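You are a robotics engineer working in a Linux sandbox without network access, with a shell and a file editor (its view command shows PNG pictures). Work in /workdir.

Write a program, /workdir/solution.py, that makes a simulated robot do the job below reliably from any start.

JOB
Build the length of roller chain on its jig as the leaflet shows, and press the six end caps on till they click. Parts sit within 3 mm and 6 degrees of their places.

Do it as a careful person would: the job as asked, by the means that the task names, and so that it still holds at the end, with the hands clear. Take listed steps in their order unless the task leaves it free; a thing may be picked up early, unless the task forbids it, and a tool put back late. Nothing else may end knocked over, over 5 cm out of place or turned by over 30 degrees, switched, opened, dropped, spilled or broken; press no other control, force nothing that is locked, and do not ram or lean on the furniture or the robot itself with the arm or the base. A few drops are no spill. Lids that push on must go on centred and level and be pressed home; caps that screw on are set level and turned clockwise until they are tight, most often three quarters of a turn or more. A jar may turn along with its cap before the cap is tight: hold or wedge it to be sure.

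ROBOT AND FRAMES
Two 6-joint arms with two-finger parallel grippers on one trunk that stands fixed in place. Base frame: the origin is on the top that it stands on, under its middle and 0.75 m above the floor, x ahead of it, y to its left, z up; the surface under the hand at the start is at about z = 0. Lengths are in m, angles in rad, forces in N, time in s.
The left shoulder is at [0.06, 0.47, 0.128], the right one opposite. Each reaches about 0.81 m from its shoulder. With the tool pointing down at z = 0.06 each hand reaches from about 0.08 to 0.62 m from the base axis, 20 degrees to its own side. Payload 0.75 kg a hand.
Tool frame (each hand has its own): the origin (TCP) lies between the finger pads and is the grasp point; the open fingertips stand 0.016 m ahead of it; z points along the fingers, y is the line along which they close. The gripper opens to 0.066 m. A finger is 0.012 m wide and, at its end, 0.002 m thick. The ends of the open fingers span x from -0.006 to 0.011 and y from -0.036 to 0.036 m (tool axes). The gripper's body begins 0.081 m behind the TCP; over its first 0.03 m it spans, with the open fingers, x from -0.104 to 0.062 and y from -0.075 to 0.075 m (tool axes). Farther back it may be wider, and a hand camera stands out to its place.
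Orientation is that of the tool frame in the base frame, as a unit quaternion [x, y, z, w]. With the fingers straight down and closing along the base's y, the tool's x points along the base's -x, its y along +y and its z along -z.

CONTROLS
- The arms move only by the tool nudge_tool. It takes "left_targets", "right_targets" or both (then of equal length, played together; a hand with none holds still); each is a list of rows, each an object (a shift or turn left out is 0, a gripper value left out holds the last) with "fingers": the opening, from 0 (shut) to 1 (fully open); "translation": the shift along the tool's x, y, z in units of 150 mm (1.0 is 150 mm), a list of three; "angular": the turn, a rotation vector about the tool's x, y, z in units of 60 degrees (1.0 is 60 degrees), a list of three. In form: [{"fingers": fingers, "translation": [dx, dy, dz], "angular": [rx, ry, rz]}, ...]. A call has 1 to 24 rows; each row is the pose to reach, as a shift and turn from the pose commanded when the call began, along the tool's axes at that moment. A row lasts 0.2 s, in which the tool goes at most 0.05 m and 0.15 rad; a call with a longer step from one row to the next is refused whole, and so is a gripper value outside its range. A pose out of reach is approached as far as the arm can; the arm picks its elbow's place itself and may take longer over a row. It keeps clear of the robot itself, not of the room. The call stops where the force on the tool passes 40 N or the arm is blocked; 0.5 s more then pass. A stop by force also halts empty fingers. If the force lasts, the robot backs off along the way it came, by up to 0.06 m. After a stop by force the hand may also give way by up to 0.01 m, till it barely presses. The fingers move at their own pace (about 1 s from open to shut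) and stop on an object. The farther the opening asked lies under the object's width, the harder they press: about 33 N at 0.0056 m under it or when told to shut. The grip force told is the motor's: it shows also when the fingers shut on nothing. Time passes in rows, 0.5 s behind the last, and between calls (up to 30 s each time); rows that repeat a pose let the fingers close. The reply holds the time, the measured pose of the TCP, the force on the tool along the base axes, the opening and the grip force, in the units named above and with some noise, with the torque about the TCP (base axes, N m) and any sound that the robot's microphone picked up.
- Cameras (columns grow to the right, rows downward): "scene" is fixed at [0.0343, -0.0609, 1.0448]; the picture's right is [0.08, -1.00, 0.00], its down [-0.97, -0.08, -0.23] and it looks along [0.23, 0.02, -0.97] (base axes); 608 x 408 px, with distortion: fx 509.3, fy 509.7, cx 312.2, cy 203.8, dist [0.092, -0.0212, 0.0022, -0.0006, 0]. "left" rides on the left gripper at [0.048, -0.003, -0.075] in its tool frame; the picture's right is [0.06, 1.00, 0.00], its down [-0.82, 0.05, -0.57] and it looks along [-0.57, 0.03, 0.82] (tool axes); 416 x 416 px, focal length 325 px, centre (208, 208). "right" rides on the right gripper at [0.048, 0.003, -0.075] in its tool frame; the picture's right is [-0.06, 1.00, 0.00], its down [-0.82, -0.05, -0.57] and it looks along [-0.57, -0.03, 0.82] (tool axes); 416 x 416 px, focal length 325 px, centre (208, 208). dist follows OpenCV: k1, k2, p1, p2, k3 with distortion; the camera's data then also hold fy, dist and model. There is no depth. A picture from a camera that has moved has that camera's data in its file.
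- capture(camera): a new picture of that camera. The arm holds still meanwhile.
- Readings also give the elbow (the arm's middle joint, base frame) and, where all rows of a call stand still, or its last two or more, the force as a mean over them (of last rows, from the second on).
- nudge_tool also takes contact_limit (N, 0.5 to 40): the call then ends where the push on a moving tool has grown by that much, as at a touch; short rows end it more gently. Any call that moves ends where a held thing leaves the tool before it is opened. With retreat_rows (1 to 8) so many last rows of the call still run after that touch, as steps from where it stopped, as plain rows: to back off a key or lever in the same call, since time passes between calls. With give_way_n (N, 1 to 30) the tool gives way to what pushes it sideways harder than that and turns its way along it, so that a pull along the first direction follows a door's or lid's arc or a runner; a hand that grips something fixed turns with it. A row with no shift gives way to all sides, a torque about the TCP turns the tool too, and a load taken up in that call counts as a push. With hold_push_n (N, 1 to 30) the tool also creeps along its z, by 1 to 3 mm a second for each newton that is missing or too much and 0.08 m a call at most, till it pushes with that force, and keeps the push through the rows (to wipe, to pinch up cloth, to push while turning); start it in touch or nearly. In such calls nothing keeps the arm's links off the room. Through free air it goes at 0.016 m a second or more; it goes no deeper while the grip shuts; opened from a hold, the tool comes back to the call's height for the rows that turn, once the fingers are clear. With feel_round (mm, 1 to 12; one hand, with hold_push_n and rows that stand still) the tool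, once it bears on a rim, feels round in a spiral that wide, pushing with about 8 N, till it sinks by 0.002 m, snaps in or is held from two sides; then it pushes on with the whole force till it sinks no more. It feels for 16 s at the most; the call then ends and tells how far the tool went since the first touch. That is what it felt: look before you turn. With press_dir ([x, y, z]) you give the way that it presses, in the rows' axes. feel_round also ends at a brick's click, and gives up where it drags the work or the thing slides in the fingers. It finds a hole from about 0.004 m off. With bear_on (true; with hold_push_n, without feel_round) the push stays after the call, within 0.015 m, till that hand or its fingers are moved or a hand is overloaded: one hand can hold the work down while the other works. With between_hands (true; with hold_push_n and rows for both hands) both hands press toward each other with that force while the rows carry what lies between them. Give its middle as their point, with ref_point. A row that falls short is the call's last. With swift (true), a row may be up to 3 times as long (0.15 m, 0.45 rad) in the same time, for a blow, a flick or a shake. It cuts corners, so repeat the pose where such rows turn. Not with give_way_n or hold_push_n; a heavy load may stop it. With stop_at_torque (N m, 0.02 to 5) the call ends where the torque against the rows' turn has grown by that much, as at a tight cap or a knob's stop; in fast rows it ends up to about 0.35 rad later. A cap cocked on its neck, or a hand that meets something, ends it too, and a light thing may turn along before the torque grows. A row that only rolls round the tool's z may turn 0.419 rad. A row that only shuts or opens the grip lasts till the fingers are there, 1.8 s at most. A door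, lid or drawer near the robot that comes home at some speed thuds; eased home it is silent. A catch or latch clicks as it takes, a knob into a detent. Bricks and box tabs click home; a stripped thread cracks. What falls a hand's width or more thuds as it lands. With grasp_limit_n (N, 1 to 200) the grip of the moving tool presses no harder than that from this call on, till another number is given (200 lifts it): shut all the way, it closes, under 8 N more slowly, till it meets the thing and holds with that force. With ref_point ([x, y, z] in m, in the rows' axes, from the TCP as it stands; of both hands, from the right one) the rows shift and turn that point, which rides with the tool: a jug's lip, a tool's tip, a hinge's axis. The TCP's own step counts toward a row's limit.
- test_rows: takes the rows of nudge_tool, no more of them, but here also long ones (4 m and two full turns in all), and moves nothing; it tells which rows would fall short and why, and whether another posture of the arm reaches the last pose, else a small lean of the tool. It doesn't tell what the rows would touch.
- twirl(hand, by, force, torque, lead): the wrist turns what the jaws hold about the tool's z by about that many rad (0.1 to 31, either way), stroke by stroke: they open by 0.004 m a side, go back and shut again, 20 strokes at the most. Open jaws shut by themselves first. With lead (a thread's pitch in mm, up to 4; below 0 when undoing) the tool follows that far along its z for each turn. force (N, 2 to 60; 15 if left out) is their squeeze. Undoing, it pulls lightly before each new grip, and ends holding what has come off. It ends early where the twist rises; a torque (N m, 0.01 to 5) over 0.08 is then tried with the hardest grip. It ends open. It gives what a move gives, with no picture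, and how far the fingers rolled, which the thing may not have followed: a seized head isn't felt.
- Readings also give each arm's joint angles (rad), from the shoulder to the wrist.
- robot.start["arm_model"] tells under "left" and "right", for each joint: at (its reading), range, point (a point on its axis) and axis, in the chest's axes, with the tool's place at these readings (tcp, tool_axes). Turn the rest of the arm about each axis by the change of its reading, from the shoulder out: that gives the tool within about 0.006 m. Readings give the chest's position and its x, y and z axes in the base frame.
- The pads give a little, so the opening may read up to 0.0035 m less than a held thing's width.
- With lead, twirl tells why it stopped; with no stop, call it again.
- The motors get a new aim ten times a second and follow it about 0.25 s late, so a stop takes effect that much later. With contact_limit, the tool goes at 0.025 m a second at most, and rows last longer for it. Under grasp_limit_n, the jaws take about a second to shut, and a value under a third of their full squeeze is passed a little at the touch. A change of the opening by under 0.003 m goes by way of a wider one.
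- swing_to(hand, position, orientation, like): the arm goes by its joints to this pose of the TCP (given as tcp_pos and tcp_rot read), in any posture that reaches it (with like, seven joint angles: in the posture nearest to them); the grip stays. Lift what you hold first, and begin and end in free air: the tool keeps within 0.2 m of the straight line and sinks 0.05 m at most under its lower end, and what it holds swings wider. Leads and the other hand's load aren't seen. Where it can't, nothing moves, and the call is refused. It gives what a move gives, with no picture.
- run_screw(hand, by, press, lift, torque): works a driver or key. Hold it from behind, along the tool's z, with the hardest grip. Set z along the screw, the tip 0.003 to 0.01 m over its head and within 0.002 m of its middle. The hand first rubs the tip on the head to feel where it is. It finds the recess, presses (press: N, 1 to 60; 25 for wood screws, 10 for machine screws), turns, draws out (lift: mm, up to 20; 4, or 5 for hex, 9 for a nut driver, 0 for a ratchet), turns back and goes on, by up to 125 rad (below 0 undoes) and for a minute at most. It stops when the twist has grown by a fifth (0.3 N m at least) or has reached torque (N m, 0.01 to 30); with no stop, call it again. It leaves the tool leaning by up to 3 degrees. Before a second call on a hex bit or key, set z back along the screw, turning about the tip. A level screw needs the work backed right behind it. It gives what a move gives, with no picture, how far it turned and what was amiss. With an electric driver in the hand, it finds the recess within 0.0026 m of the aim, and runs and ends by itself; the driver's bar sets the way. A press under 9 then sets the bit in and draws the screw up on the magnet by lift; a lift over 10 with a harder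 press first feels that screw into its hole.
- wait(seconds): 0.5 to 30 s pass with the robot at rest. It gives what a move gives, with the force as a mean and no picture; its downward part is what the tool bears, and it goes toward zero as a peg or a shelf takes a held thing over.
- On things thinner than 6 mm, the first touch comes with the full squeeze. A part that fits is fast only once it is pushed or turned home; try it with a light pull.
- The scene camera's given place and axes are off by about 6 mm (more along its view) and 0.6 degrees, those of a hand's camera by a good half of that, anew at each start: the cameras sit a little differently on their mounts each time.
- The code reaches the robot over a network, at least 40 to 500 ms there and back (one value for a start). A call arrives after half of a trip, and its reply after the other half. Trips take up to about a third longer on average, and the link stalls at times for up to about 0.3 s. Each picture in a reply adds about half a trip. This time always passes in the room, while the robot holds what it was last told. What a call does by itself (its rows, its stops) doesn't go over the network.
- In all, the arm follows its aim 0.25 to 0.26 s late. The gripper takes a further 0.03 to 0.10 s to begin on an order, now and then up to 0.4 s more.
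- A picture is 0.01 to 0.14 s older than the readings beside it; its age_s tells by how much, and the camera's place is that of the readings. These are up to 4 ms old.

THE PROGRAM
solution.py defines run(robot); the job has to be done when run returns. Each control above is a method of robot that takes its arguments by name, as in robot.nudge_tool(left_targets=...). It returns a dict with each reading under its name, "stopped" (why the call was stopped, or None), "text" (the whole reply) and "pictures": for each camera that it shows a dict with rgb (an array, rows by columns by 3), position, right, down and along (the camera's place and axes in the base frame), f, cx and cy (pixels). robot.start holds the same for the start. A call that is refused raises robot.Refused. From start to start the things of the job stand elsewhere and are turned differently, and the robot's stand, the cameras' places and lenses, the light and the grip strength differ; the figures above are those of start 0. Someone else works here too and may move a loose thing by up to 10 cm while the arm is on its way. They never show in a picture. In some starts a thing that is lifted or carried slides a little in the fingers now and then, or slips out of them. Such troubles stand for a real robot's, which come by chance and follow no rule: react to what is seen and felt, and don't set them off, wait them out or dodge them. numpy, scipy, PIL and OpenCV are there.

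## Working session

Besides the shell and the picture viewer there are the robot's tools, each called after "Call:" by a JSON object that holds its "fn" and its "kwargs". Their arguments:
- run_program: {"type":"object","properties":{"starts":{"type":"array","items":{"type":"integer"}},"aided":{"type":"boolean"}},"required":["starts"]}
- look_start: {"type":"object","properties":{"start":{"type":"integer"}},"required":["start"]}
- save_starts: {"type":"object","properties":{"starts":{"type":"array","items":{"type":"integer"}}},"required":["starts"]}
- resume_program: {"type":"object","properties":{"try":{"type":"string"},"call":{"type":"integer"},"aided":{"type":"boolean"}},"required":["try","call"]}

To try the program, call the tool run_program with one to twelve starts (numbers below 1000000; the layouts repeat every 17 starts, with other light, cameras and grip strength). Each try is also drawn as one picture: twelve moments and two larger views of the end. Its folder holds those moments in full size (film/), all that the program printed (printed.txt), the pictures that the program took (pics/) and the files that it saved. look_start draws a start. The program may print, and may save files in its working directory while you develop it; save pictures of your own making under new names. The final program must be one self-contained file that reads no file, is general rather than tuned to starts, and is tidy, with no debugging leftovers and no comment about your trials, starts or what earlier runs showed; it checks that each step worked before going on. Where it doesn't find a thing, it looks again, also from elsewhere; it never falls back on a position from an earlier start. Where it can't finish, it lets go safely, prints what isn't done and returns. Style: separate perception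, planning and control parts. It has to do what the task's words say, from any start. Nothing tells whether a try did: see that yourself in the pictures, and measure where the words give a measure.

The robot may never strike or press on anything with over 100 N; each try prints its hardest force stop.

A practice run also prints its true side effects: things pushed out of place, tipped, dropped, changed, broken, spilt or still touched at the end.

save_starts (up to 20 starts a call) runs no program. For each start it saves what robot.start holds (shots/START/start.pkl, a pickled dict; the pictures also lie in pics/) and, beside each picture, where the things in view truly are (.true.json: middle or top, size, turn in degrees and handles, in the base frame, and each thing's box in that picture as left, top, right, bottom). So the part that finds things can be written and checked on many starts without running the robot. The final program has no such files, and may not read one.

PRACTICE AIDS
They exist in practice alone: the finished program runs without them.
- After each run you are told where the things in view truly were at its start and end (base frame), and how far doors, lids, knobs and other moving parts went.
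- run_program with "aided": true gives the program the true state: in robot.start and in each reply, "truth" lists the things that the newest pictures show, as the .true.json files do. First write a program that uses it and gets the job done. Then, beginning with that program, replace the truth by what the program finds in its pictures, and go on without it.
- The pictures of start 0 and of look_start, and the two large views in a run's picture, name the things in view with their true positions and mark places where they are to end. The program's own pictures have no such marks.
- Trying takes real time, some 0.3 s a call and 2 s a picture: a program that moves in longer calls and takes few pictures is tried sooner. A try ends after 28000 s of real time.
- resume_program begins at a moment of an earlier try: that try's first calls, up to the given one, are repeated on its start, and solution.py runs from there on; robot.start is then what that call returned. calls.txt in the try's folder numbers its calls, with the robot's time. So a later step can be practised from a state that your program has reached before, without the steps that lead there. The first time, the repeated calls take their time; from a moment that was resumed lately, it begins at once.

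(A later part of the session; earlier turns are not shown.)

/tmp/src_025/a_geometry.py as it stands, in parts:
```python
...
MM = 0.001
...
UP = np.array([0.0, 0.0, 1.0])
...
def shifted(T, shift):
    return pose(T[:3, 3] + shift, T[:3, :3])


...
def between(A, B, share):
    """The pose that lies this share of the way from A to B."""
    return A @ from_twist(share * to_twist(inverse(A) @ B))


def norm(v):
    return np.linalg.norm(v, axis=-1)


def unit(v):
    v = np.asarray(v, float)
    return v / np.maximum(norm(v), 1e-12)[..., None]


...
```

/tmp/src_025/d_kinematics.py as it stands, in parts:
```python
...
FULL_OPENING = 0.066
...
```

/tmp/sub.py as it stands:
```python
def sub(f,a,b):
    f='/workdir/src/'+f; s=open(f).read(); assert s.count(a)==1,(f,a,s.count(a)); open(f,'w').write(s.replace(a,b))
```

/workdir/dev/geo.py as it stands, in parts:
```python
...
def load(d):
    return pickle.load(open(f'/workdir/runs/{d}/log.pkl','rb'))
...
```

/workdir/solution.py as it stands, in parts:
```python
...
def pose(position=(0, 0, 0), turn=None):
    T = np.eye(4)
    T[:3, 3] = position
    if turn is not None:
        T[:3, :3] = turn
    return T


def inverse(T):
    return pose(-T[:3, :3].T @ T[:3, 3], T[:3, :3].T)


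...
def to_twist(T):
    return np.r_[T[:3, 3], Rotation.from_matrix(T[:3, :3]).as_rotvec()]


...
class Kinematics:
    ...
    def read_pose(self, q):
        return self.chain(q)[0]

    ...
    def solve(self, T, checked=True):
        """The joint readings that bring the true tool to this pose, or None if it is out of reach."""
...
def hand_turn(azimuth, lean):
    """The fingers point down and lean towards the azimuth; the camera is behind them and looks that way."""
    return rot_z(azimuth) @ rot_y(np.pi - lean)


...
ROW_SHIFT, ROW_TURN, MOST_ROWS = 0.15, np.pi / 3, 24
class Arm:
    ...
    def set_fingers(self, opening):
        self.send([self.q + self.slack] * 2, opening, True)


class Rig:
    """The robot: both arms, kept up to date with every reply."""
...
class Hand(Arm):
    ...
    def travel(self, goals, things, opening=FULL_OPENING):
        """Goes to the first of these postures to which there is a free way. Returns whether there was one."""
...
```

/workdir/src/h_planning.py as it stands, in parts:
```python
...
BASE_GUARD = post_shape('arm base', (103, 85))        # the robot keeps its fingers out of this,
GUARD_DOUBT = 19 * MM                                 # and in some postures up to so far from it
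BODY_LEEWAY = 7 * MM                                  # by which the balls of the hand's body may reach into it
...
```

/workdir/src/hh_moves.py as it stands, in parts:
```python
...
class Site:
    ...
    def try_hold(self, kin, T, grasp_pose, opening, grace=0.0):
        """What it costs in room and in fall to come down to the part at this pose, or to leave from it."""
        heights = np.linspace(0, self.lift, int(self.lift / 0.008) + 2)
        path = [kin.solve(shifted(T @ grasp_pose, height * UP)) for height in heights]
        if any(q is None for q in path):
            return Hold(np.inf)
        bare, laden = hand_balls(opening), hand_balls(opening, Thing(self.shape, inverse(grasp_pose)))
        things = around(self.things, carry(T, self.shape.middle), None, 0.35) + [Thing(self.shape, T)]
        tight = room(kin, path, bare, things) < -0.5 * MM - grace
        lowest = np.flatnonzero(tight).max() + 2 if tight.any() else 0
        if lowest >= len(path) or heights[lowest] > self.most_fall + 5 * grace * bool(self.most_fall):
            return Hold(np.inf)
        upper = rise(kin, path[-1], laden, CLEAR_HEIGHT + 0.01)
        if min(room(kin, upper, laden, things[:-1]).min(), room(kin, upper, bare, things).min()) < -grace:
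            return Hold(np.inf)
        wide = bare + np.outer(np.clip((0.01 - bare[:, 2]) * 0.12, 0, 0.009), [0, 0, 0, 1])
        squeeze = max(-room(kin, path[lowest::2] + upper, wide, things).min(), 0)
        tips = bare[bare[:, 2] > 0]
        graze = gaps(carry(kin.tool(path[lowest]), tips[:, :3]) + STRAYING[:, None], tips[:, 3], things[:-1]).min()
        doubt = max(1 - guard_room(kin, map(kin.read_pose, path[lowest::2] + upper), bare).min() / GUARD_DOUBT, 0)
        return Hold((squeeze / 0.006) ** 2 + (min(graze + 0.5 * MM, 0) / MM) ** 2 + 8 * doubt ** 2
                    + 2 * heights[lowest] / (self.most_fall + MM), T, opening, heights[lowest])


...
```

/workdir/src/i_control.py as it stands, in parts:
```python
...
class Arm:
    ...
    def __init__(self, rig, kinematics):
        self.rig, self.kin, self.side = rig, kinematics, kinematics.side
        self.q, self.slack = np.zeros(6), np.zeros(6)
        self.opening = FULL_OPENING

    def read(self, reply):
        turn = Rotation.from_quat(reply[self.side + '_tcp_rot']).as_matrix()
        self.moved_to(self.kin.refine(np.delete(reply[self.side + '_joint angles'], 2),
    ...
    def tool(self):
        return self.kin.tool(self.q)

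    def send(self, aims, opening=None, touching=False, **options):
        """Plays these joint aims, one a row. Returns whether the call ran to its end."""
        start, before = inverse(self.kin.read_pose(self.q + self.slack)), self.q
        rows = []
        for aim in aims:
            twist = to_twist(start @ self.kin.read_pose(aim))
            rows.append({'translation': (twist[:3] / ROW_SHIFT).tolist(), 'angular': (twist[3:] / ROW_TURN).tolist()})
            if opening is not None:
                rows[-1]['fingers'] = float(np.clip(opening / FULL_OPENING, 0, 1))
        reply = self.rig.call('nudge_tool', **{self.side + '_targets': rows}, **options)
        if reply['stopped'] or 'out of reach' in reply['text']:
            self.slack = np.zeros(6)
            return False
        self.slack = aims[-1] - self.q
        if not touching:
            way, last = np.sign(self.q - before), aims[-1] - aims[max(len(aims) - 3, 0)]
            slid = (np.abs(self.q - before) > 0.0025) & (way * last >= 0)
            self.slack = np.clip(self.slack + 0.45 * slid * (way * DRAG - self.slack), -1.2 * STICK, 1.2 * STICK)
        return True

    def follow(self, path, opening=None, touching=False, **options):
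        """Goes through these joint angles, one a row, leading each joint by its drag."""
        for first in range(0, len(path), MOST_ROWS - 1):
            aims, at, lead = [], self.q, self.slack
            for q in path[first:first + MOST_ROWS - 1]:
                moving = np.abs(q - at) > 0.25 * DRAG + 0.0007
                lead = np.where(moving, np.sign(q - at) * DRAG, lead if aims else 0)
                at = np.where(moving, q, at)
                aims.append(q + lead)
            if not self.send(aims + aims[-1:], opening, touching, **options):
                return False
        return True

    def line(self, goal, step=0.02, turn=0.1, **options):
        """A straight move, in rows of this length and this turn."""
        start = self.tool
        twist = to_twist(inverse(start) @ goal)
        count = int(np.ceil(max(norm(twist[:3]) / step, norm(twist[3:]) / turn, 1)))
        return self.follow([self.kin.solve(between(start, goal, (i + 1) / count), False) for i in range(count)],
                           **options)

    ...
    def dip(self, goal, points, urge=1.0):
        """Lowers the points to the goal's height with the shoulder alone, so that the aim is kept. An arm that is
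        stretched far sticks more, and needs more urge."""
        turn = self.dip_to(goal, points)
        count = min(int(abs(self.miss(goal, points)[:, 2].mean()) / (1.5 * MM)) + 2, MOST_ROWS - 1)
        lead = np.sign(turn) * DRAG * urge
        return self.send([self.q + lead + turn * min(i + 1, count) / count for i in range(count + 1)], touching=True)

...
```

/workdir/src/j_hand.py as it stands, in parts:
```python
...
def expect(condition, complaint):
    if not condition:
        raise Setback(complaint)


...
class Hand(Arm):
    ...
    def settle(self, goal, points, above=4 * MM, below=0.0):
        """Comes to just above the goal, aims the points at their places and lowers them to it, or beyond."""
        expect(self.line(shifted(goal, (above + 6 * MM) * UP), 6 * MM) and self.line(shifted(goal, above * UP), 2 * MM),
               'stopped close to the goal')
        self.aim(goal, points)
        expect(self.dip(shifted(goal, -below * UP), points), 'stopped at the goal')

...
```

```bash
cd /workdir; export LC_ALL=C; cat src/*.py > solution.py; python - <<'EOF' >> solution.py
import pickle
C=pickle.load(open('/tmp/cand.pkl','rb'))
print('\nCAND=%r'%[(float(c),float(ce),float(o),P,float(w),at,int(l),g) for c,ce,o,P,w,at,l,g in C])
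print(r'''
import re
def run(robot):
    rig=Rig(robot,Hand); arm=rig.arms[0]; k=arm.kin
    arm.travel([k.solve(pose([0.2,0.3,0.22],hand_turn(0,0)))],[])
    last=None
    for c,ce,o,P,w,at,lean,gap in CAND:
        if o!=last: arm.set_fingers(o); last=o
        P=[np.array(p) for p in P]
        path=[arm.q+(P[0]-arm.q)*s for s in np.linspace(0.2,1,5)]+P
        start=inverse(k.read_pose(arm.q+arm.slack)); rows=[]
        for q in path:
            t=to_twist(start@k.read_pose(q))
            rows.append({'translation':(t[:3]/ROW_SHIFT).tolist(),'angular':(t[3:]/ROW_TURN).tolist()})
        try: r=robot.test_rows(left_targets=rows); txt=r['text']
        except robot.Refused as e: txt='REFUSED '+str(e)
        m=re.findall(r'row (\d+): ([^;]*); short by ([\d.]+)',txt)
        print('%.1f %.1f o%.0f w%.0f'%(c,ce,o*1000,w*1000),at,lean,'gap %.1f'%(gap*1000),len(rows),[(a,b[-6:],s) for a,b,s in m][:2] or txt[:40])
    print(r.keys()); print(txt)
''')
EOF
python -c "import solution"
```

```text
Traceback (most recent call last):
  File "<string>", line 1, in <module>
    import solution
  File "/workdir/solution.py", line 2146, in <module>
    CAND=[(1.2347155836116794, 1.9822228616286077, 0.0197, [[0.5616870017892084, -0.4818260876183922, 2.1942276790958277, 0.2298217597415226, 1.889950315805533, 0.46026565462736496], [0.5617048206476379, -0.4705849739085125, 2.2467315930227136, 0.22518979319113588, 1.8280623564161051, 0.4443010759884361], [0.5617226525758915, -0.4548041802758168, 2.2966737724606245, 0.2215404427246476, 1.7641896004698043, 0.42838847436547184], [0.5617404975883431, -0.43413845741169443, 2.3439625741814973, 0.21888695152028637, 1.6980981737998195, 0.4123603201415602], [0.5617583556993877, -0.4082218044096234, 2.3884650159830363, 0.21727585705059782, 1.6295751655341941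, 0.39604570842262693], [0.5617762269234406, -0.37668314879576226, 2.430006866218234, 0.21678947135208732, 1.5584449483047809, 0.3792643010270349], [0.5617941112749394, -0.3391690929060246, 2.4683735561876268, 0.21754986773298157, 1.4845917500017565, 0.36182022962439686], [0.5618120087683416, -0.29537501621149553, 2.503312796578258, 0.219724160941855, 1.4079889136966746, 0.34349575869623694], [0.5618299194181269, -0.24508481031116705, 2.5345399244831532, 0.2235307403717524, 1.3287341116432885, 0.3240446287190755], [0.5618478432387958, -0.1882175581753033, 2.56174703176662, 0.22924588136590468, 1.2470877729482301, 0.3031851704404202], [0.5618558684127336, -0.16065870910130522, 2.572536245237302, 0.23250898690087174, 1.2098898491770467, 0.29331057134838545], [0.561865903595282, -0.12441926458688758, 2.5847581654159524, 0.23727324949339873, 1.1629294150464917, 0.28043141155702556], [0.5618759429081249, -0.08625388599956053, 2.595525184604579, 0.24286864489765891, 1.1155758054619613, 0.26689396448308655], [0.561877951266553, -0.07839737910825641, 2.5974994970700593, 0.24409447063524353, 1.1060708444047151, 0.2641012194157345]], 0.0157, [0.0, 0.0, 7.0], 30, 0.004621644359117369), (1.6347155836116793, 2.342720544459304, 0.0197, [[0.5588826137340827, -0.47768874019196117, 2.1912898800478193, 0.22840680696616877, 1.8894563664390158, 0.45711892237999735], [0.558901219130982, -0.4648161363664445, 2.2495392313895577, 0.2233475442237682, 1.820378675946932, 0.43944551510748586], [0.5589198396521425, -0.4462748842516583, 2.304587277202354, 0.21950219603901971, 1.7488274984654981, 0.42181704683924953], [0.5589384753160007, -0.4215887571232788, 2.356298450254636, 0.21689580761225366, 1.6744890804724022, 0.40400370821755627], [0.5589571261410229, -0.3902560658738886, 2.4044739225426968,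 0.21560478313705922, 1.5970882369490575, 0.38576888324120134], [0.5589757921457053, -0.35177982967787, 2.4488522759732407, 0.21576163679971694, 1.5164190724116986, 0.3668589642232229], [0.5589944733485741, -0.30571204210531133, 2.489112306316436, 0.21756239572774277, 1.4323876904462942, 0.3469930189837788], [0.5590131697681855, -0.25171384106701644, 2.524879930747746, 0.22127608501324225, 1.3450667765918571, 0.325852000781094], [0.5590318814231268, -0.18963001442174746, 2.555741370859835, 0.22725531825640502, 1.2547583271926788, 0.30306752861928987], [0.5590394013993353, -0.1624315124224103, 2.5666586475939352, 0.23039187423504182, 1.2177668430081525, 0.2933589845182484], [0.5590488048320824, -0.1266523946429823, 2.57905145050847, 0.2349773689890815, 1.1710608495460642, 0.28070708623514523], [0.5590582121142401, -0.08895462109501497, 2.5900017416299335, 0.24036826770620978, 1.1239532339379912, 0.26742117532149395], [0.5590600940328088, -0.08119211555530638, 2.5920142178159775, 0.24154981884750493, 1.1144960079024082, 0.26468189354874716]], 0.0157, [0.0, 0.0, 7.0], 30, 0.005704123146115861), (0.70450988680361, 1.5452615839111064, 0.0197, [[0.6994597909651359, -0.6454790993331004, 2.2260453108129394, 0.14034161263552952, 1.7693541938719064, 0.5902358659627287], [0.6995452430457404, -0.6428161806467492, 2.2840769034464836, 0.13871200343176393, 1.7093677432174585, 0.5808470216768788], [0.6996307726247787, -0.6358591405434475, 2.3399649732901393, 0.13763630158283452, 1.6472433854971977, 0.5712927042053144], [0.6997163798064732, -0.6241561979720432, 2.3936634222992708, 0.13715522226808913, 1.5825849919391368, 0.5614478787864998], [0.6998020646952307, -0.607179786959355, 2.445080286311781, 0.1373378740398228, 1.514967871011464, 0.5511698145416499], [0.6998878273956436, -0.5843265788333183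, 2.4940737103710924, 0.13828951760735028, 1.4439435142316455, 0.5402889943331313], [0.6999736680124894, -0.5549239534943186, 2.540446892182052, 0.14016338893413235, 1.369052064047519, 0.5285969082417166], [0.7000595866507315, -0.518247546421201, 2.5839426225393796, 0.14317840115234065, 1.289846640932201, 0.5158289448994076], [0.7001455834155199, -0.47355610915073776, 2.6242385410395643, 0.14764560215451925, 1.2059348693144465, 0.5016395727020229], [0.7002316584121908, -0.4201510189367472, 2.660944963528716, 0.15400801027014097, 1.1170434435320313, 0.4855652269615857], [0.7002702893705699, -0.3932101102999749, 2.676123968383505, 0.15763667859690328, 1.075530087223626, 0.477582455970095], [0.7003186002434054, -0.35684944461750157, 2.6938866802664214, 0.16299708082877162, 1.0222279827683423, 0.4667828336077375], [0.700366935772371, -0.3174675354571376, 2.710218560981276, 0.16943881724900647, 0.9674180095989792, 0.45490975729646865], [0.700376605838541, -0.30922754454249246, 2.713305000854268, 0.17087521631078675, 0.9562836219565638, 0.4523885895168216]], 0.0157, [0.0, 0.0, 7.0], 15, -0.006317815429596155), (1.0837622946678964, 1.5493347375955735, 0.0197, [[0.6965260524654281, -0.6429112303957923, 2.2246166663876785, 0.13966087772646252, 1.7686809746715335, 0.5870964759026882], [0.6966192192450843, -0.6396075485807243, 2.2889707333638185, 0.13789653556819437, 1.701805034656616, 0.5766870299488018], [0.6967124796605841, -0.6309338433753192, 2.350661432213051, 0.13681984181468057, 1.632239238429271, 0.5660575382429283], [0.6968058338515339, -0.6162546803503023, 2.409614736933597, 0.13649271502020574, 1.559435461538935, 0.555033415336337], [0.6968992819578159, -0.5948198049252967, 2.465685277546628, 0.13702260406613395, 1.4828043686347379, 0.5434103957367407], [0.6969928241195862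, -0.5657673716707506, 2.5186490928796355, 0.13857731564423525, 1.4017271638527111, 0.5309379019426876], [0.6970864604772774, -0.5281421624720787, 2.5681948490478996, 0.1414084687322118, 1.315584391794975, 0.517295574738875], [0.6971801911715976, -0.48093971115547685, 2.6139152356578306, 0.1458881171743166, 1.2238113412730107, 0.5020585134977369], [0.6972740163435329, -0.42319043715097215, 2.6553016388453714, 0.15256615869530155, 1.1259916438392257, 0.484643717114335], [0.6973118825287755, -0.3967252457886191, 2.670631700325069, 0.15605510902591893, 1.0847876687974225, 0.47682776166903357], [0.6973592369161178, -0.3609861410223799, 2.688598402864408, 0.16120815384207218, 1.0318812114599347, 0.46626986677999344], [0.6974066153823789, -0.3222513633806471, 2.705152414791403, 0.1673976556975219, 0.977470494333059, 0.45468352008096197], [0.6974160939666989, -0.3141433355264328, 2.7082855649275697, 0.16877725133877308, 0.9664156740299675, 0.4522260243081075]], 0.0157, [0.0, 0.0, 7.0], 15, -0.005644609305039183), (2.9663959058294633, 1.812830999119593, 0.0197, [[0.7150603724141917, -0.649736888502372, 2.2236143492726703, 0.1439643047677711, 1.7735217965936605, -2.5345448053642743], [0.7151641045542778, -0.6470116349656141, 2.288371960806047, 0.14210356032905902, 1.7068611356458667, -2.545213603551351], [0.7152679418627161, -0.638942362822856, 2.3504820702937104, 0.14094491846089627, 1.6375210868853571, -2.5561007455728864], [0.7153718844972823, -0.624890483492364, 2.4098757693532167, 0.14054990216612556, 1.5649459711755982, -2.5673853851663893], [0.7154759326160625, -0.604098352171868, 2.4664126074570936, 0.14102656922513696, 1.4885349711746594, -2.579276981881243], [0.7155800863774545, -0.5756905555095285, 2.5198731013024043, 0.14254471314123462, 1.4076522610566338, -2.592032476921545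], [0.71568434594017, -0.5386896448490728, 2.5699494674513987, 0.14536002875527654, 1.3216539211697333, -2.6059805686034605], [0.7157887114632329, -0.49205748177318176, 2.616236202799729, 0.14985202251260346, 1.229941553040472, -2.6215577532961856], [0.7131249313301689, -0.44253966356420216, 2.663582315174715, 0.15570179847049095, 1.134797113045348, -2.641293469625707], [0.7131669461140313, -0.41615115021271654, 2.679251414419105, 0.15920025883848168, 1.0933562598921716, -2.6492661019962185], [0.7132194890912651, -0.3804253950353832, 2.697649983766817, 0.1643842928351589, 1.0400664807772952, -2.6600447398669815], [0.7132720593073221, -0.34159874236690924, 2.7146418781431816, 0.17063318882689943, 0.9851657773311672, -2.6718869504432545], [0.7132825766210307, -0.3334584635656278, 2.717862998827014, 0.1720289283691153, 0.9739993376602224, -2.674400703642761]], 0.0157, [0.0, 0.0, 7.0], 15, -0.009964584948207122), (1.7661295668368662, inf, 0.0197, [[0.5692722387368161, -0.4941931094782127, 2.1936279852931677, 0.2344663625917066, 1.9006872637739185, -2.6702744223196615], [0.5692932391354194, -0.48373562366642464, 2.2469613514403033, 0.2295642315162322, 1.8388235620388589, -2.6865930355281966], [0.5693142552313784, -0.46871875322107404, 2.2977419459734714, 0.2256681885567487, 1.7749441014600362, -2.702841793037547], [0.5693352870422815, -0.4487837722696266, 2.3458814343503445, 0.22278854228180603, 1.7087993417189873, -2.7191949782652114], [0.569356334585743, -0.42354634952500414, 2.3912487152744886, 0.22097041199859524, 1.6401572826594166, -2.735830261300865], [0.5693773978794038, -0.39261163169500635, 2.433669661690689, 0.22029640821679408, 1.5688196053861567, -2.752935229469898], [0.5693984769409309, -0.35559674328965474, 2.4729275762096927, 0.22089102369510363, 1.4946445303033833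, -2.7707140139469857], [0.5694195717880176, -0.3121623372832586, 2.508765281693374, 0.2229265554704908, 1.417577140701051, -2.7893942623269212], [0.5694406824383843, -0.2620539053158485, 2.5408899556695195, 0.22663025427000263, 1.3376867945832236, -2.8092345873404887], [0.569461808909777, -0.20515158065465525, 2.568981897943651, 0.23229215194811564, 1.2552091745036733, -2.830532451230061], [0.5694712248073502, -0.17762702270922684, 2.580109860452822, 0.23553651781070845, 1.2177443860736974, -2.8405772964301437], [0.5694829991013217, -0.14137246326374323, 2.5927567493317416, 0.24029365261425406, 1.1703939320455081, -2.85368680730766], [0.569494778311501, -0.10312317594048694, 2.6039479981283264, 0.2459039461754664, 1.1225862256381343, -2.8674777763688737], [0.5694971347437524, -0.09524129770678914, 2.6060068205001956, 0.247135818451596, 1.1129827282995366, -2.8703243963851537]], 0.0157, [0.0, 0.0, 7.0], 30, 0.001020321664364096), (2.145035803474153, inf, 0.0197, [[0.5677123326580226, -0.49198139262768226, 2.1920854241299663, 0.23367802690738407, 1.9004195842615508, -2.67203616224282], [0.5677349651315446, -0.4800399860659553, 2.2511752391478494, 0.22831275637356166, 1.8315164275019997, -2.6901119516814345], [0.5677576163599184, -0.46242207168366056, 2.3070937776424696, 0.2241876801117079, 1.7600993960691198, -2.7081233156320708], [0.567780286366443, -0.4386318378100619, 2.3597102890593193, 0.22132433854351274, 1.6858318804062655, -2.7263088740905252], [0.5678029751744552, -0.4081398738770682, 2.40882880544496, 0.21979785895870532, 1.608409704109092, -2.744914362061588], [0.5678256828073318, -0.3704121403539412, 2.4541880723555725, 0.21974218727823075, 1.5275915041505692, -2.764203621028483], [0.5678484092884868, -0.32495385780438035, 2.4954633952339833, 0.22135838549690748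, 1.4432421609925732, -2.784469899903582], [0.5678711546413743, -0.27137098017482353, 2.5322724740854907, 0.2249255151085343, 1.3553899324072622, -2.8060478827981092], [0.5678939188894863, -0.20944870615066616, 2.5641876247515443, 0.2308132171266038, 1.2642943751572198, -2.8293265322931065], [0.5679030453756098, -0.18229847099343646, 2.575500728288508, 0.2339259354620636, 1.2269984173717627, -2.839230984390102], [0.5679144577567774, -0.14651318688399642, 2.588390446801666, 0.23849995545660507, 1.179846642013117, -2.85214748571974], [0.5679258748890577, -0.10873014805095706, 2.599837234046253, 0.24390411788777377, 1.1322190208991068, -2.865724040770484], [0.567928158885908, -0.10094069229484971, 2.601948675888693, 0.24509176435960434, 1.1226488311992253, -2.868525014188996]], 0.0157, [0.0, 0.0, 7.0], 30, 0.0015922982796047896), (2.2347155836116794, 1.5798519105421485, 0.0197, [[0.5276046202327668, -0.42805721922226403, 2.1547351042689047, 0.21256490344589235, 1.8839469653544143, 0.4222178641500136], [0.5276101591607272, -0.4144577212947974, 2.212132263984078, 0.20792736938060147, 1.814738227902508, 0.40571657725324317], [0.5276157023263238, -0.39533769040725497, 2.2661938189895903, 0.20443418845405753, 1.7433338985638633, 0.38930658509460503], [0.527621249734421, -0.37029661172222317, 2.3167960955602025, 0.20209862924163155, 1.6694796487703447, 0.3727822977326195], [0.5276268013898913, -0.3389234733040499, 2.3637565757193277, 0.20097817454119032, 1.5929696177014512, 0.3559368455173409], [0.5276323572976137, -0.300825855304369, 2.4068365953032558, 0.20117665092378714, 1.5136737154191702, 0.33855393956938673], [0.5276379174624756, -0.2556696438237763, 2.445746102107882, 0.2028481135473599, 1.4315734403548792, 0.3204002369790696], [0.5276434818893714, -0.20322963226212423, 2.4801520453925496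, 0.20620177840552237, 1.3468049261028323, 0.3012180536782977], [0.527649050583203, -0.14344837208010933, 2.5096919339802217, 0.21150701104471784, 1.259705033590919, 0.2807185819821472], [0.5276512825909275, -0.11746993298413134, 2.5200766730731, 0.2142523712541352, 1.224279971708323, 0.2720652137377209], [0.5276540735651073, -0.08340987110865573, 2.5318393652670097, 0.21823587665214791, 1.179674244339548, 0.260843651379368], [0.5276568656115571, -0.0476448348831662, 2.5422071190977955, 0.2228803914220447, 1.1348126786554367, 0.2491285090312847], [0.5276574241495737, -0.04029399984368511, 2.5441095516218404, 0.22389338390009025, 1.125820641046746, 0.24672195610339848]], 0.0157, [16.0, 0.0, 7.0], 30, 0.01899918558628673), (1.6836951754484142, 1.3422004142960893, 0.0197, [[0.6469724733885693, -0.5951261196876387, 2.1969180035385163, 0.12798222153813973, 1.7561540799218351, 0.534096321319318], [0.6470358937519406, -0.5903780692347563, 2.260533096116392, 0.1264565938289716, 1.6884700105025245, 0.5243615192347744], [0.6470993738819526, -0.5802569530079229, 2.3213290528212878, 0.12558437278741735, 1.6182458413953265, 0.5144308751996938], [0.6471629138626178, -0.5641859959930406, 2.3792290384589614, 0.12542236005565163, 1.5449927553890095, 0.5041465353285148], [0.6472265137781055, -0.5414977324859942, 2.434086303297396, 0.12606788413231382, 1.4682028879335265, 0.4933261836897243], [0.6472901737127414, -0.5114446136838794, 2.48567928765989, 0.12767075509160583, 1.387365800984548, 0.48174934966736177], [0.6473538937510094, -0< truncated 31391 characters >05096774900701, -0.4440692351540112, 2.5857459649519163, 0.13742415997374066, 1.2200256447659494, -2.6733311868871645], [0.6605812778068525, -0.3873101701610374, 2.6262224520818727, 0.14367832608084338, 1.1239502945888862, -2.6895499258788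], [0.6606100374620864, -0.36157870798511127, 2.6411088517275867, 0.14690030515234578, 1.0838482970530163, -2.696754758506701], [0.6606460026958404, -0.3269730928218003, 2.6585333339562056, 0.15162525557267542, 1.0325123443390978, -2.706443103497805], [0.6606819853465429, -0.2896300739095038, 2.674567299885821, 0.1572538979974001, 0.9798934157592936, -2.717014939951272], [0.6606891839678224, -0.281832784388267, 2.6775999672978403, 0.15850216433309183, 0.9692237335714434, -2.7192489751063134]], 0.0157, [-16.0, 0.0, 7.0], 15, -0.0009029759577387914), (3.0072976772179425, inf, 0.0337, [[0.5350727372119614, -0.44195998791533797, 2.1558849190210423, 0.21710682295514813, 1.894685054430622, -2.708729124703429], [0.5350803404170231, -0.4308909854596784, 2.2078408790240656, 0.21267865852454781, 1.8333129016109282, -2.723738777369607], [0.5350879488898242, -0.41547623302515624, 2.2571863818163065, 0.20917687101772572, 1.7701931220685994, -2.7386427685133237], [0.5350955626358408, -0.39542384987701873, 2.3038442419823824, 0.2066032639499791, 1.7051277969124063, -2.753591742870274], [0.5351031816605557, -0.37042789336848003, 2.3476989457852278, 0.20498841741046342, 1.6379432113765462, -2.7687359487878793], [0.5351108059694597, -0.3401826289746013, 2.388597637941408, 0.20439269740714558, 1.5685037064160452, -2.7842302345992636], [0.535118435568051, -0.30440216876412585, 2.426351803739882, 0.20490837976973103, 1.4967301750322874, -2.8002387761781193], [0.5351260704618356, -0.26284619606084114, 2.4607403558076797, 0.20666262304066654, 1.4226232310108584, -2.8169396837536316], [0.5351337106563271, -0.2153516604558198, 2.491514900849503, 0.2098209434920803, 1.3462901662523288, -2.8345295220234585], [0.5351413561570467, -0.1618688840608339, 2.518407930142531, 0.21459069418501403, 1.2679733870380925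, -2.8532276383780864], [0.5351447930366661, -0.13590955819910303, 2.529154101754802, 0.2173237241037582, 1.2322403035302933, -2.862053940805908], [0.5351490906448825, -0.10181771591538614, 2.5413690601431127, 0.22130771372816946, 1.1871959180627865, -2.8735077146254637], [0.5351533899303389, -0.06595558687863902, 2.552187270918144, 0.22597366358101564, 1.1418354160476267, -2.88547597900911], [0.5351542499887854, -0.05857723984180121, 2.554179344019013, 0.2269938073360826, 1.1327363799931116, -2.887935987881588]], 0.0157, [-16.0, 0.0, 7.0], 30, 0.011501360023293088), (3.815565000429551, 0.02101394577111243, 0.0514, [[1.3471013126701659, -0.28169041322293886, 2.145683169833201, -0.2550116302481902, 2.0171302876479, -0.3703983131097364], [1.3473470631211688, -0.25858006816861623, 2.1949056941487486, -0.24731686526506572, 1.9468601847055762, -0.35162849304882304], [1.3475929231525565, -0.23000025293965212, 2.2403597054132236, -0.24106445452334124, 1.8748143898952978, -0.33350472642226336], [1.3478388928078957, -0.19574169005678868, 2.281885119345771, -0.23617384955479598, 1.800966557360002, -0.3158213266842667], [1.3480849721307382, -0.15564507520205298, 2.3192832594389072, -0.23260395278066542, 1.7253756574009638, -0.29840109767188583], [1.348331161164622, -0.10963056640704551, 2.3523254906302844, -0.2303453567315143, 1.6482075214998642, -0.28108944291238697], [1.3485774599530709, -0.05772893533073955, 2.3807643771954146, -0.22941321970967557, 1.5697552275971398, -0.2637511051572573], [1.3488238685395937, -0.00011067742678895877, 2.4043476738285383, -0.22983979844650468, 1.4904543575639457, -0.2462691815912686], [1.3490703869676852, 0.06289213891613808, 2.4228348666751582, -0.23166589402004625, 1.410888213092731, -0.22854623531102283], [1.3491690541485217, 0.08950199398349333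, 2.4287558290303837, -0.23279766717779604, 1.3791356108546362, -0.2213698167859403], [1.3492924128675068, 0.123805200641369, 2.434944002879912, -0.23453964513564107, 1.3396247436933697, -0.21232226064619636], [1.3494157990837212, 0.1591841502729134, 2.439766297791966, -0.2366480105965087, 1.300413183034126, -0.20318413079898942], [1.3494404796271102, 0.16638083452758742, 2.440565399495164, -0.23711381189951036, 1.2926164733266143, -0.20134530075699766]], 0.0474, [0.0, 0.0, 7.0], 45, 0.0034042370390028063), (5.185810790775923, 0.02101394577111243, 0.0554, [[1.3471013126701659, -0.28169041322293886, 2.145683169833201, -0.2550116302481902, 2.0171302876479, -0.3703983131097364], [1.3473470631211688, -0.25858006816861623, 2.1949056941487486, -0.24731686526506572, 1.9468601847055762, -0.35162849304882304], [1.3475929231525565, -0.23000025293965212, 2.2403597054132236, -0.24106445452334124, 1.8748143898952978, -0.33350472642226336], [1.3478388928078957, -0.19574169005678868, 2.281885119345771, -0.23617384955479598, 1.800966557360002, -0.3158213266842667], [1.3480849721307382, -0.15564507520205298, 2.3192832594389072, -0.23260395278066542, 1.7253756574009638, -0.29840109767188583], [1.348331161164622, -0.10963056640704551, 2.3523254906302844, -0.2303453567315143, 1.6482075214998642, -0.28108944291238697], [1.3485774599530709, -0.05772893533073955, 2.3807643771954146, -0.22941321970967557, 1.5697552275971398, -0.2637511051572573], [1.3488238685395937, -0.00011067742678895877, 2.4043476738285383, -0.22983979844650468, 1.4904543575639457, -0.2462691815912686], [1.3490703869676852, 0.06289213891613808, 2.4228348666751582, -0.23166589402004625, 1.410888213092731, -0.22854623531102283], [1.3491690541485217, 0.08950199398349333, 2.4287558290303837, -0.23279766717779604, 1.3791356108546362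, -0.2213698167859403], [1.3492924128675068, 0.123805200641369, 2.434944002879912, -0.23453964513564107, 1.3396247436933697, -0.21232226064619636], [1.3494157990837212, 0.1591841502729134, 2.439766297791966, -0.2366480105965087, 1.300413183034126, -0.20318413079898942], [1.3494404796271102, 0.16638083452758742, 2.440565399495164, -0.23711381189951036, 1.2926164733266143, -0.20134530075699766]], 0.0474, [0.0, 0.0, 7.0], 45, 0.0023071567385263706)]
                                                                                                                                                                                                                                                                                                                                                                                                                                                                                                                                                                                                                                                                                                                                                                                                                                                                                                                                                                                                                                                                                                                                                                                                                                                                                                                                                                                                                                                                                                                                                                                                                                                                                                                                                                                                                                                                                                                                                                                                                             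                                                                                                                                                                                                                                                                                                                                                                                                                                                                                                                                                                                                                                                                                                                                                                                                                                                                                                                                                                                                                                                                                                                                                                                                                                                                                                                                                                                                                                                                                                                                                                                                                                                                                                                                                                                                                                                                                                                                                                                                                                                                                                                                                                                                                                                                                                                                                                                                                                                                                                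                                                                                                                                                                                                                                                                                                                                                                                                                                                                                                                                                                                                                                                                                                                                                                                                                                                                                                                                                                                                                                                                                                                                                                                                                                                                                                                                                                                                                                                                                                                                                                                                                                                                                                                                                                                                                                                                                                                                                                                                                                                                                                                                                                                                                                                                                                                                                                                                                                                                                                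                                                                                                                                                                                                                                                                                                                                                                                                                                                                                                                                                                                                                                                                                                                                                                                                                                                                                                                                                                                                                                                                                                                                                                                                                                                                                                                                                                                                                                                                                                                                                                                                                                                                                                                                                                                                                                                                                                                                                                                                                                                                                                                                                              ^^^
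NameError: name 'inf' is not defined. Did you mean: 'int'?
```

Call:
{"fn": "run_program", "kwargs": {"starts": [196], "aided": true}}

```text
start 196: the program crashed; ended at 0 s after 0 calls; force stops 0; side effects: none; picture: runs/030_start196/film.png
truly, at the start (base frame, m): pin link middle [0.195, 0.077, 0.073], turned 118.0 degrees; pin link middle [0.35, -0.01, 0.073], turned -9.0 degrees; pin link middle [0.423, 0.33, 0.073], turned 104.0 degrees; outer plate middle [0.211, 0.263, 0.025], turned -95.0 degrees; inner link middle [0.133, 0.368, 0.007], turned 175.0 degrees; inner link middle [0.361, 0.408, 0.023], turned -44.0 degrees; conveyor roller middle [0.283, -0.208, 0.07], turned -89.0 degrees; conveyor roller middle [0.284, -0.273, 0.07], turned -89.0 degrees; conveyor roller middle [0.286, -0.338, 0.07], turned -89.0 degrees; conveyor roller middle [0.343, -0.206, 0.07], turned -89.0 degrees; conveyor roller middle [0.344, -0.271, 0.07], turned -89.0 degrees; conveyor roller middle [0.346, -0.336, 0.07], turned -89.0 degrees; end cap middle [0.181, -0.211, 0.023], turned -89.0 degrees; end cap middle [0.182, -0.276, 0.023], turned -89.0 degrees; end cap middle [0.184, -0.341, 0.023], turned -89.0 degrees; end cap middle [0.228, -0.209, 0.023], turned -89.0 degrees
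truly, at the end (base frame, m): pin link middle [0.195, 0.077, 0.073], turned 118.0 degrees; pin link middle [0.35, -0.01, 0.073], turned -9.0 degrees; pin link middle [0.423, 0.33, 0.073], turned 104.0 degrees; outer plate middle [0.211, 0.263, 0.025], turned -95.0 degrees; inner link middle [0.133, 0.368, 0.007], turned 175.0 degrees; inner link middle [0.361, 0.408, 0.023], turned -44.0 degrees; conveyor roller middle [0.283, -0.208, 0.07], turned -89.0 degrees; conveyor roller middle [0.284, -0.273, 0.07], turned -89.0 degrees; conveyor roller middle [0.286, -0.338, 0.07], turned -89.0 degrees; conveyor roller middle [0.343, -0.206, 0.07], turned -89.0 degrees; conveyor roller middle [0.344, -0.271, 0.07], turned -89.0 degrees; conveyor roller middle [0.346, -0.336, 0.07], turned -89.0 degrees; end cap middle [0.181, -0.211, 0.023], turned -89.0 degrees; end cap middle [0.182, -0.276, 0.023], turned -89.0 degrees; end cap middle [0.184, -0.341, 0.023], turned -89.0 degrees; end cap middle [0.228, -0.209, 0.023], turned -89.0 degrees
                                                                                                                                                                                                                                                                                                                                                                                                                                                                                                                                                                                                                                                                                                                                                                                                                                                                                                                                                                                                                                                                                                                                                                                                                                                                                                                                                                                                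                                                                                                                                                                                                                                                                                                                                                                                                                                                                                                                                                                                                                                                                                                                                                                                                                                                                                                                                                                                                                                                                                                                                     ^^^
NameError: name 'inf' is not defined. Did you mean: 'int'?
```

```bash
cd /workdir; sed -i 's/^CAND=/inf=99\nCAND=/' solution.py; python -c "import solution" 2>&1 | cut -c1-200 | tail -3
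```

```text
(no output)
```

Call:
{"fn": "run_program", "kwargs": {"starts": [196], "aided": true}}

```text
start 196: the program ran to its end; ended at 24 s after 36 calls; force stops 0; side effects: none; picture: runs/031_start196/film.png
truly, at the start (base frame, m): pin link middle [0.195, 0.077, 0.073], turned 118.0 degrees; pin link middle [0.35, -0.01, 0.073], turned -9.0 degrees; pin link middle [0.423, 0.33, 0.073], turned 104.0 degrees; outer plate middle [0.211, 0.263, 0.025], turned -95.0 degrees; inner link middle [0.133, 0.368, 0.007], turned 175.0 degrees; inner link middle [0.361, 0.408, 0.023], turned -44.0 degrees; conveyor roller middle [0.283, -0.208, 0.07], turned -89.0 degrees; conveyor roller middle [0.284, -0.273, 0.07], turned -89.0 degrees; conveyor roller middle [0.286, -0.338, 0.07], turned -89.0 degrees; conveyor roller middle [0.343, -0.206, 0.07], turned -89.0 degrees; conveyor roller middle [0.344, -0.271, 0.07], turned -89.0 degrees; conveyor roller middle [0.346, -0.336, 0.07], turned -89.0 degrees; end cap middle [0.181, -0.211, 0.023], turned -89.0 degrees; end cap middle [0.182, -0.276, 0.023], turned -89.0 degrees; end cap middle [0.184, -0.341, 0.023], turned -89.0 degrees; end cap middle [0.228, -0.209, 0.023], turned -89.0 degrees
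truly, at the end (base frame, m): pin link middle [0.195, 0.077, 0.073], turned 118.0 degrees; pin link middle [0.35, -0.01, 0.073], turned -9.0 degrees; outer plate middle [0.217, 0.333, 0.025], turned -95.0 degrees; pin link middle [0.423, 0.33, 0.073], turned 104.0 degrees; outer plate middle [0.211, 0.263, 0.025], turned -95.0 degrees; inner link middle [0.133, 0.368, 0.007], turned 175.0 degrees; inner link middle [0.361, 0.408, 0.023], turned -44.0 degrees; conveyor roller middle [0.283, -0.208, 0.07], turned -89.0 degrees; conveyor roller middle [0.284, -0.273, 0.07], turned -89.0 degrees; conveyor roller middle [0.286, -0.338, 0.07], turned -89.0 degrees; conveyor roller middle [0.343, -0.206, 0.07], turned -89.0 degrees; conveyor roller middle [0.344, -0.271, 0.07], turned -89.0 degrees; conveyor roller middle [0.346, -0.336, 0.07], turned -89.0 degrees; end cap middle [0.181, -0.211, 0.023], turned -89.0 degrees; end cap middle [0.182, -0.276, 0.023], turned -89.0 degrees; end cap middle [0.184, -0.341, 0.023], turned -89.0 degrees
1.2 2.0 o20 w16 [0.0, 0.0, 7.0] 30 gap 4.6 19 [('13', 's body', '0.012')]
1.6 2.3 o20 w16 [0.0, 0.0, 7.0] 30 gap 5.7 18 [('12', 's body', '0.006')]
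0.7 1.5 o20 w16 [0.0, 0.0, 7.0] 15 gap -6.3 19 [('13', 's body', '0.008')]
1.1 1.5 o20 w16 [0.0, 0.0, 7.0] 15 gap -5.6 18 [('13', 's body', '0.021')]
3.0 1.8 o20 w16 [0.0, 0.0, 7.0] 15 gap -10.0 18 [('5', 'ulder)', '0.004')]
1.8 99.0 o20 w16 [0.0, 0.0, 7.0] 30 gap 1.0 19 [('5', 'ulder)', '0.003')]
2.1 99.0 o20 w16 [0.0, 0.0, 7.0] 30 gap 1.6 18 [('5', 'ulder)', '0.002')]
2.2 1.6 o20 w16 [16.0, 0.0, 7.0] 30 gap 19.0 18 every row is in reach
1.7 1.3 o20 w16 [16.0, 0.0, 7.0] 15 gap 7.1 18 [('15', 's body', '0.009')]
2.3 1.6 o20 w16 [-16.0, 0.0, 7.0] 15 gap 2.7 18 [('5', 'ulder)', '0.002')]
3.0 99.0 o20 w16 [-16.0, 0.0, 7.0] 30 gap 14.8 19 [('5', 'ulder)', '0.002')]
1.4 2.0 o24 w16 [0.0, 0.0, 7.0] 30 gap 3.6 19 [('13', 's body', '0.014')]
1.6 2.3 o24 w16 [0.0, 0.0, 7.0] 30 gap 4.7 18 [('12', 's body', '0.007')]
1.4 1.5 o24 w16 [0.0, 0.0, 7.0] 15 gap -7.5 19 [('13', 's body', '0.014')]
1.1 1.5 o24 w16 [0.0, 0.0, 7.0] 15 gap -6.8 18 [('12', 's body', '0.009')]
3.0 1.8 o24 w16 [0.0, 0.0, 7.0] 15 gap -11.2 18 [('5', 'ulder)', '0.004')]
1.8 99.0 o24 w16 [0.0, 0.0, 7.0] 30 gap -0.0 19 [('5', 'ulder)', '0.003')]
2.1 99.0 o24 w16 [0.0, 0.0, 7.0] 30 gap 0.5 18 [('5', 'ulder)', '0.002')]
2.2 1.6 o24 w16 [16.0, 0.0, 7.0] 30 gap 18.0 18 every row is in reach
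1.7 1.3 o24 w16 [16.0, 0.0, 7.0] 15 gap 6.1 18 [('14', 's body', '0.006')]
2.3 1.6 o24 w16 [-16.0, 0.0, 7.0] 15 gap 1.6 18 [('5', 'ulder)', '0.002')]
3.0 99.0 o24 w16 [-16.0, 0.0, 7.0] 30 gap 13.9 19 [('5', 'ulder)', '0.002')]
2.4 2.3 o34 w16 [0.0, 0.0, 7.0] 30 gap 2.2 18 [('12', 's body', '0.012')]
3.8 99.0 o34 w16 [0.0, 0.0, 7.0] 30 gap -2.0 18 [('5', 'ulder)', '0.002')]
2.2 1.6 o34 w16 [16.0, 0.0, 7.0] 30 gap 15.2 18 every row is in reach
1.7 1.3 o34 w16 [16.0, 0.0, 7.0] 15 gap 3.7 18 [('14', 's body', '0.022')]
2.3 1.6 o34 w16 [-16.0, 0.0, 7.0] 15 gap -0.9 18 [('5', 'ulder)', '0.002')]
3.0 99.0 o34 w16 [-16.0, 0.0, 7.0] 30 gap 11.5 19 [('5', 'ulder)', '0.002')]
3.8 0.0 o51 w47 [0.0, 0.0, 7.0] 45 gap 3.4 18 [('13', 's body', '0.023')]
5.2 0.0 o55 w47 [0.0, 0.0, 7.0] 45 gap 2.3 18 [('12', 's body', '0.004')]
dict_keys(['stopped', 'text', 'left hand would fall short', 'truth', 'pictures'])
left hand would fall short: row 12, 13, 14, 15, 16, 17, 18 (row 12: the arm would meet the robot's body; short by 0.004 m and 0.0 rad; another posture of the arm reaches the last pose)
```

```bash
cd /workdir/src; cat > /tmp/e1.py <<'EOF'
exec(open('/tmp/sub.py').read())
sub('i_control.py','''        self.opening = FULL_OPENING

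    def read''','''        self.opening = FULL_OPENING
        self.balked = False         # whether the last move fell short because the robot keeps clear of itself

    def read''')
sub('i_control.py','''        if reply['stopped'] or 'out of reach' in reply['text']:
''','''        self.balked = "meet the robot's body" in reply['text']
        if reply['stopped'] or 'out of reach' in reply['text']:
''')
sub('i_control.py','''    def follow(self, path, opening=None, touching=False, **options):
        """Goes through these joint angles, one a row, leading each joint by its drag."""
''','''    def follow(self, path, opening=None, touching=False):
        """Goes along a path of joint angles. Where the robot balks, it goes on a little farther from the arm's base."""
        for _ in range(5):
            if self.lead(path, opening, touching):
                return True
            if not self.balked:
                break
            away = 2 * MM * unit((self.tool[:3, 3] - self.kin.shoulder) * [1, 1, 0])
            rest = path[norm(np.array(path) - self.q).argmin():]
            path = [self.kin.solve(shifted(self.kin.tool(q), away), False) for q in rest]
        return False

    def lead(self, path, opening, touching):
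        """Goes through these joint angles, one a row, leading each joint by its drag."""
''')
sub('i_control.py','''aims + aims[-1:], opening, touching, **options):''','''aims + aims[-1:], opening, touching):''')
sub('i_control.py','''    def send(self, aims, opening=None, touching=False, **options):''','''    def send(self, aims, opening=None, touching=False):''')
sub('i_control.py','''**{self.side + '_targets': rows}, **options)''','''**{self.side + '_targets': rows})''')
sub('i_control.py','''    def line(self, goal, step=0.02, turn=0.1, **options):
        """A straight move, in rows of this length and this turn."""''','''    def line(self, goal, step, touching=False):
        """A straight move, in rows of this length."""''')
sub('i_control.py','''norm(twist[3:]) / turn, 1)))
        return self.follow([self.kin.solve(between(start, goal, (i + 1) / count), False) for i in range(count)],
                           **options)''','''norm(twist[3:]) / 0.1, 1)))
        path = [self.kin.solve(between(start, goal, (i + 1) / count), False) for i in range(count)]
        return self.follow(path, None, touching)''')
sub('j_hand.py','''expect(self.dip(shifted(goal, -below * UP), points), 'stopped at the goal')''','''expect(self.dip(shifted(goal, -below * UP), points) or self.balked, 'stopped at the goal')''')
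sub('h_planning.py','GUARD_DOUBT = 19 * MM','GUARD_DOUBT = 22 * MM')
sub('hh_moves.py','+ 8 * doubt ** 2','+ 7 * doubt')
EOF
python /tmp/e1.py; grep -n "\.line(\|\.follow(\|\.send(" *.py | cut -c1-170; cd ..; dev/nt.sh 029_start196 | awk -F'[# ]' '$2>=195 && $2<=260' | cut -c1-170
```

```text
g_find.py:323:            if sunk(part, self.slots) or not (showing and self.follow(showing, part) and part.share > enough):
i_control.py:82:            if not self.send(aims + aims[-1:], opening, touching):
i_control.py:92:        return self.follow(path, None, touching)
i_control.py:120:            self.send([self.q + np.r_[0, 0, 0, lead * moving]] * 2)
i_control.py:130:        return self.send([self.q + lead + turn * min(i + 1, count) / count for i in range(count + 1)], touching=True)
i_control.py:134:        self.send([self.q] * 2, touching=True)
i_control.py:137:        self.send([self.q + self.slack] * 2, opening, True)
j_hand.py:42:            expect(self.follow(in_rows(self.kin, postures, 0.012)), 'stopped on the way up')
j_hand.py:51:                expect(self.follow(path, None if self.held else opening), 'stopped on the way')
j_hand.py:61:        expect(self.follow(in_rows(self.kin, postures, 0.015)), 'stopped on the way down')
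j_hand.py:80:        expect(self.line(shifted(goal, (above + 6 * MM) * UP), 6 * MM) and self.line(shifted(goal, above * UP), 2 * MM),
j_hand.py:168:            self.line(shifted(self.tool, max(14 * MM, 9 * MM - self.height_over(entry)) * UP), 4 * MM)
j_hand.py:176:            free = self.line(shifted(goal, level * UP), 4 * MM, touching=True)
j_hand.py:184:            if self.rig.clicks or not self.line(shifted(goal, -beyond * UP), 2 * MM, touching=True):
k_job.py:116:        expect(views and self.scene.follow(views, part), 'the %s is not where it was' % part.shape.name)
k_job.py:129:        self.scene.follow(views + [close], part)
k_job.py:135:        expect(hand.line(shifted(hand.tool, 0.028 * UP), 4 * MM), 'stopped while lifting')
#195 side 0.7 [-0.1 0.3 0.2 0.1 -0.1 0.]
#195 MOVE pin link 3 left 0.3 [350.8 -6.9 72.8] slot w 37.1 lean 45 at [0. 0. 45.] deep 4.0
#198 close 0.73 0.82 57 [-0.1 -0.1 -0.1 -0.1 0. 0.1]
#202 settled [0.7 0.2 0.2]
#203 take miss [0.7 -0. 0.3] open 35.8
#208 in hand 0.8 [1.8 0.4 1.6 -4. 0.3 -3.7]
#213 dip [[0.6 -0.3 -2.2] [0.6 -0.3 -2.1]]
#215 in hand 0.79 [1.8 0.4 1.6 -4.2 0.5 -3.8]
#215 enter [[0.5 -0.6 -2.] [0.5 -0.6 -1.7]]
#217 in hand 0.86 [1.8 0.3 1.6 -4.4 0.6 -3.9]
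#227 dip [[-0.1 -0.1 -0.7] [-0.2 -0.1 -0.8]]
#229 in hand 0.66 [1.8 0.3 1.6 -4.4 0.7 -3.9]
#229 enter [[0.2 0.2 -4.] [0.1 0.2 -3.8]]
#231 in hand 0.83 [1.9 0.3 1.6 -4.4 0.5 -4.]
#240 dip [[-1. -1.6 2.7] [-0.8 -1.6 2.7]]
#242 in hand 0.79 [1.8 0.3 1.6 -4.4 0.5 -3.9]
#242 enter [[-0. -1. -1.5] [0.2 -1. -1.3]]
#244 in hand 0.83 [1.8 0.3 1.6 -4.5 0.6 -3.9]
#248 dip [[0. -1. -0.2] [0.1 -1. 0.]]
#250 in hand 0.82 [1.9 0.3 1.5 -4.5 0.6 -4.]
#250 enter [[0.5 -3.2 0.3] [0.3 -3.2 0.4]]
#252 in hand 0.83 [1.9 0.3 1.5 -4.6 0.5 -4.]
#257 dip [[-0.6 -1.7 1.8] [-0.5 -1.7 1.7]]
#259 in hand 0.79 [1.8 0.3 1.5 -4.5 0.6 -3.9]
#259 enter [[-1.6 -2.7 0.] [-1.3 -2.7 -0.]]
```

```bash
cd /workdir/dev; cat z3.py | head -60; cat x6.py
```

```text
from lib import *
import re,ast
np.set_printoptions(precision=1)
def run_errors(run):
    t=open(glob.glob(f'/workdir/runs/{run}*')[0]+'/notes.txt').read(); l=[x for x in t.split('\n') if ' errors {' in x][0]
    d=l[l.index('{'):l.index('}')+1]; return {k:np.array(v) for k,v in ast.literal_eval(d).items()},np.array(ast.literal_eval(l[l.index('}')+2:]))
def trace(run,side,a,b):
    err,J=run_errors(run); L=read_log(run,False); k=Kinematics(side); k.errors=err[side]; R0=None; T=np.eye(4)
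    for i in range(a,b+1):
        n,kw,r=L[i]
        if n=='capture': print(i,'capture',[(t['centre'],t['yaw'],t['tilt']) for t in r.get('truth') or [] if t['name']==os.environ.get('P','pin link') and norm(np.array(t['centre'])[:2]-T[:2,3])<0.1]); continue
        if side+'_targets' not in kw: continue
        T=k.tool(read_q(k,r)); R0=T[:3,:3] if R0 is None else R0
        print(i,len(kw[side+'_targets']),T[:3,3]*1000,Rotation.from_matrix(T[:3,:3]@R0.T).as_rotvec()/DEG,'open %.1f'%(r[side+'_opening']*1000),r[side+'_ft_force'],r.get('heard') or '',(r['stopped'] or '')[:30])
if __name__=='__main__': trace(sys.argv[1],sys.argv[2],int(sys.argv[3]),int(sys.argv[4]))
"""raw pictures of a run by call number"""
from x1 import *
run=sys.argv[1]; ns=list(map(int,sys.argv[2:])); kins,V,J=views_range(run,min(ns),max(ns))
tile([draw(v,[],1) for v in V if v.n in ns],4)
```

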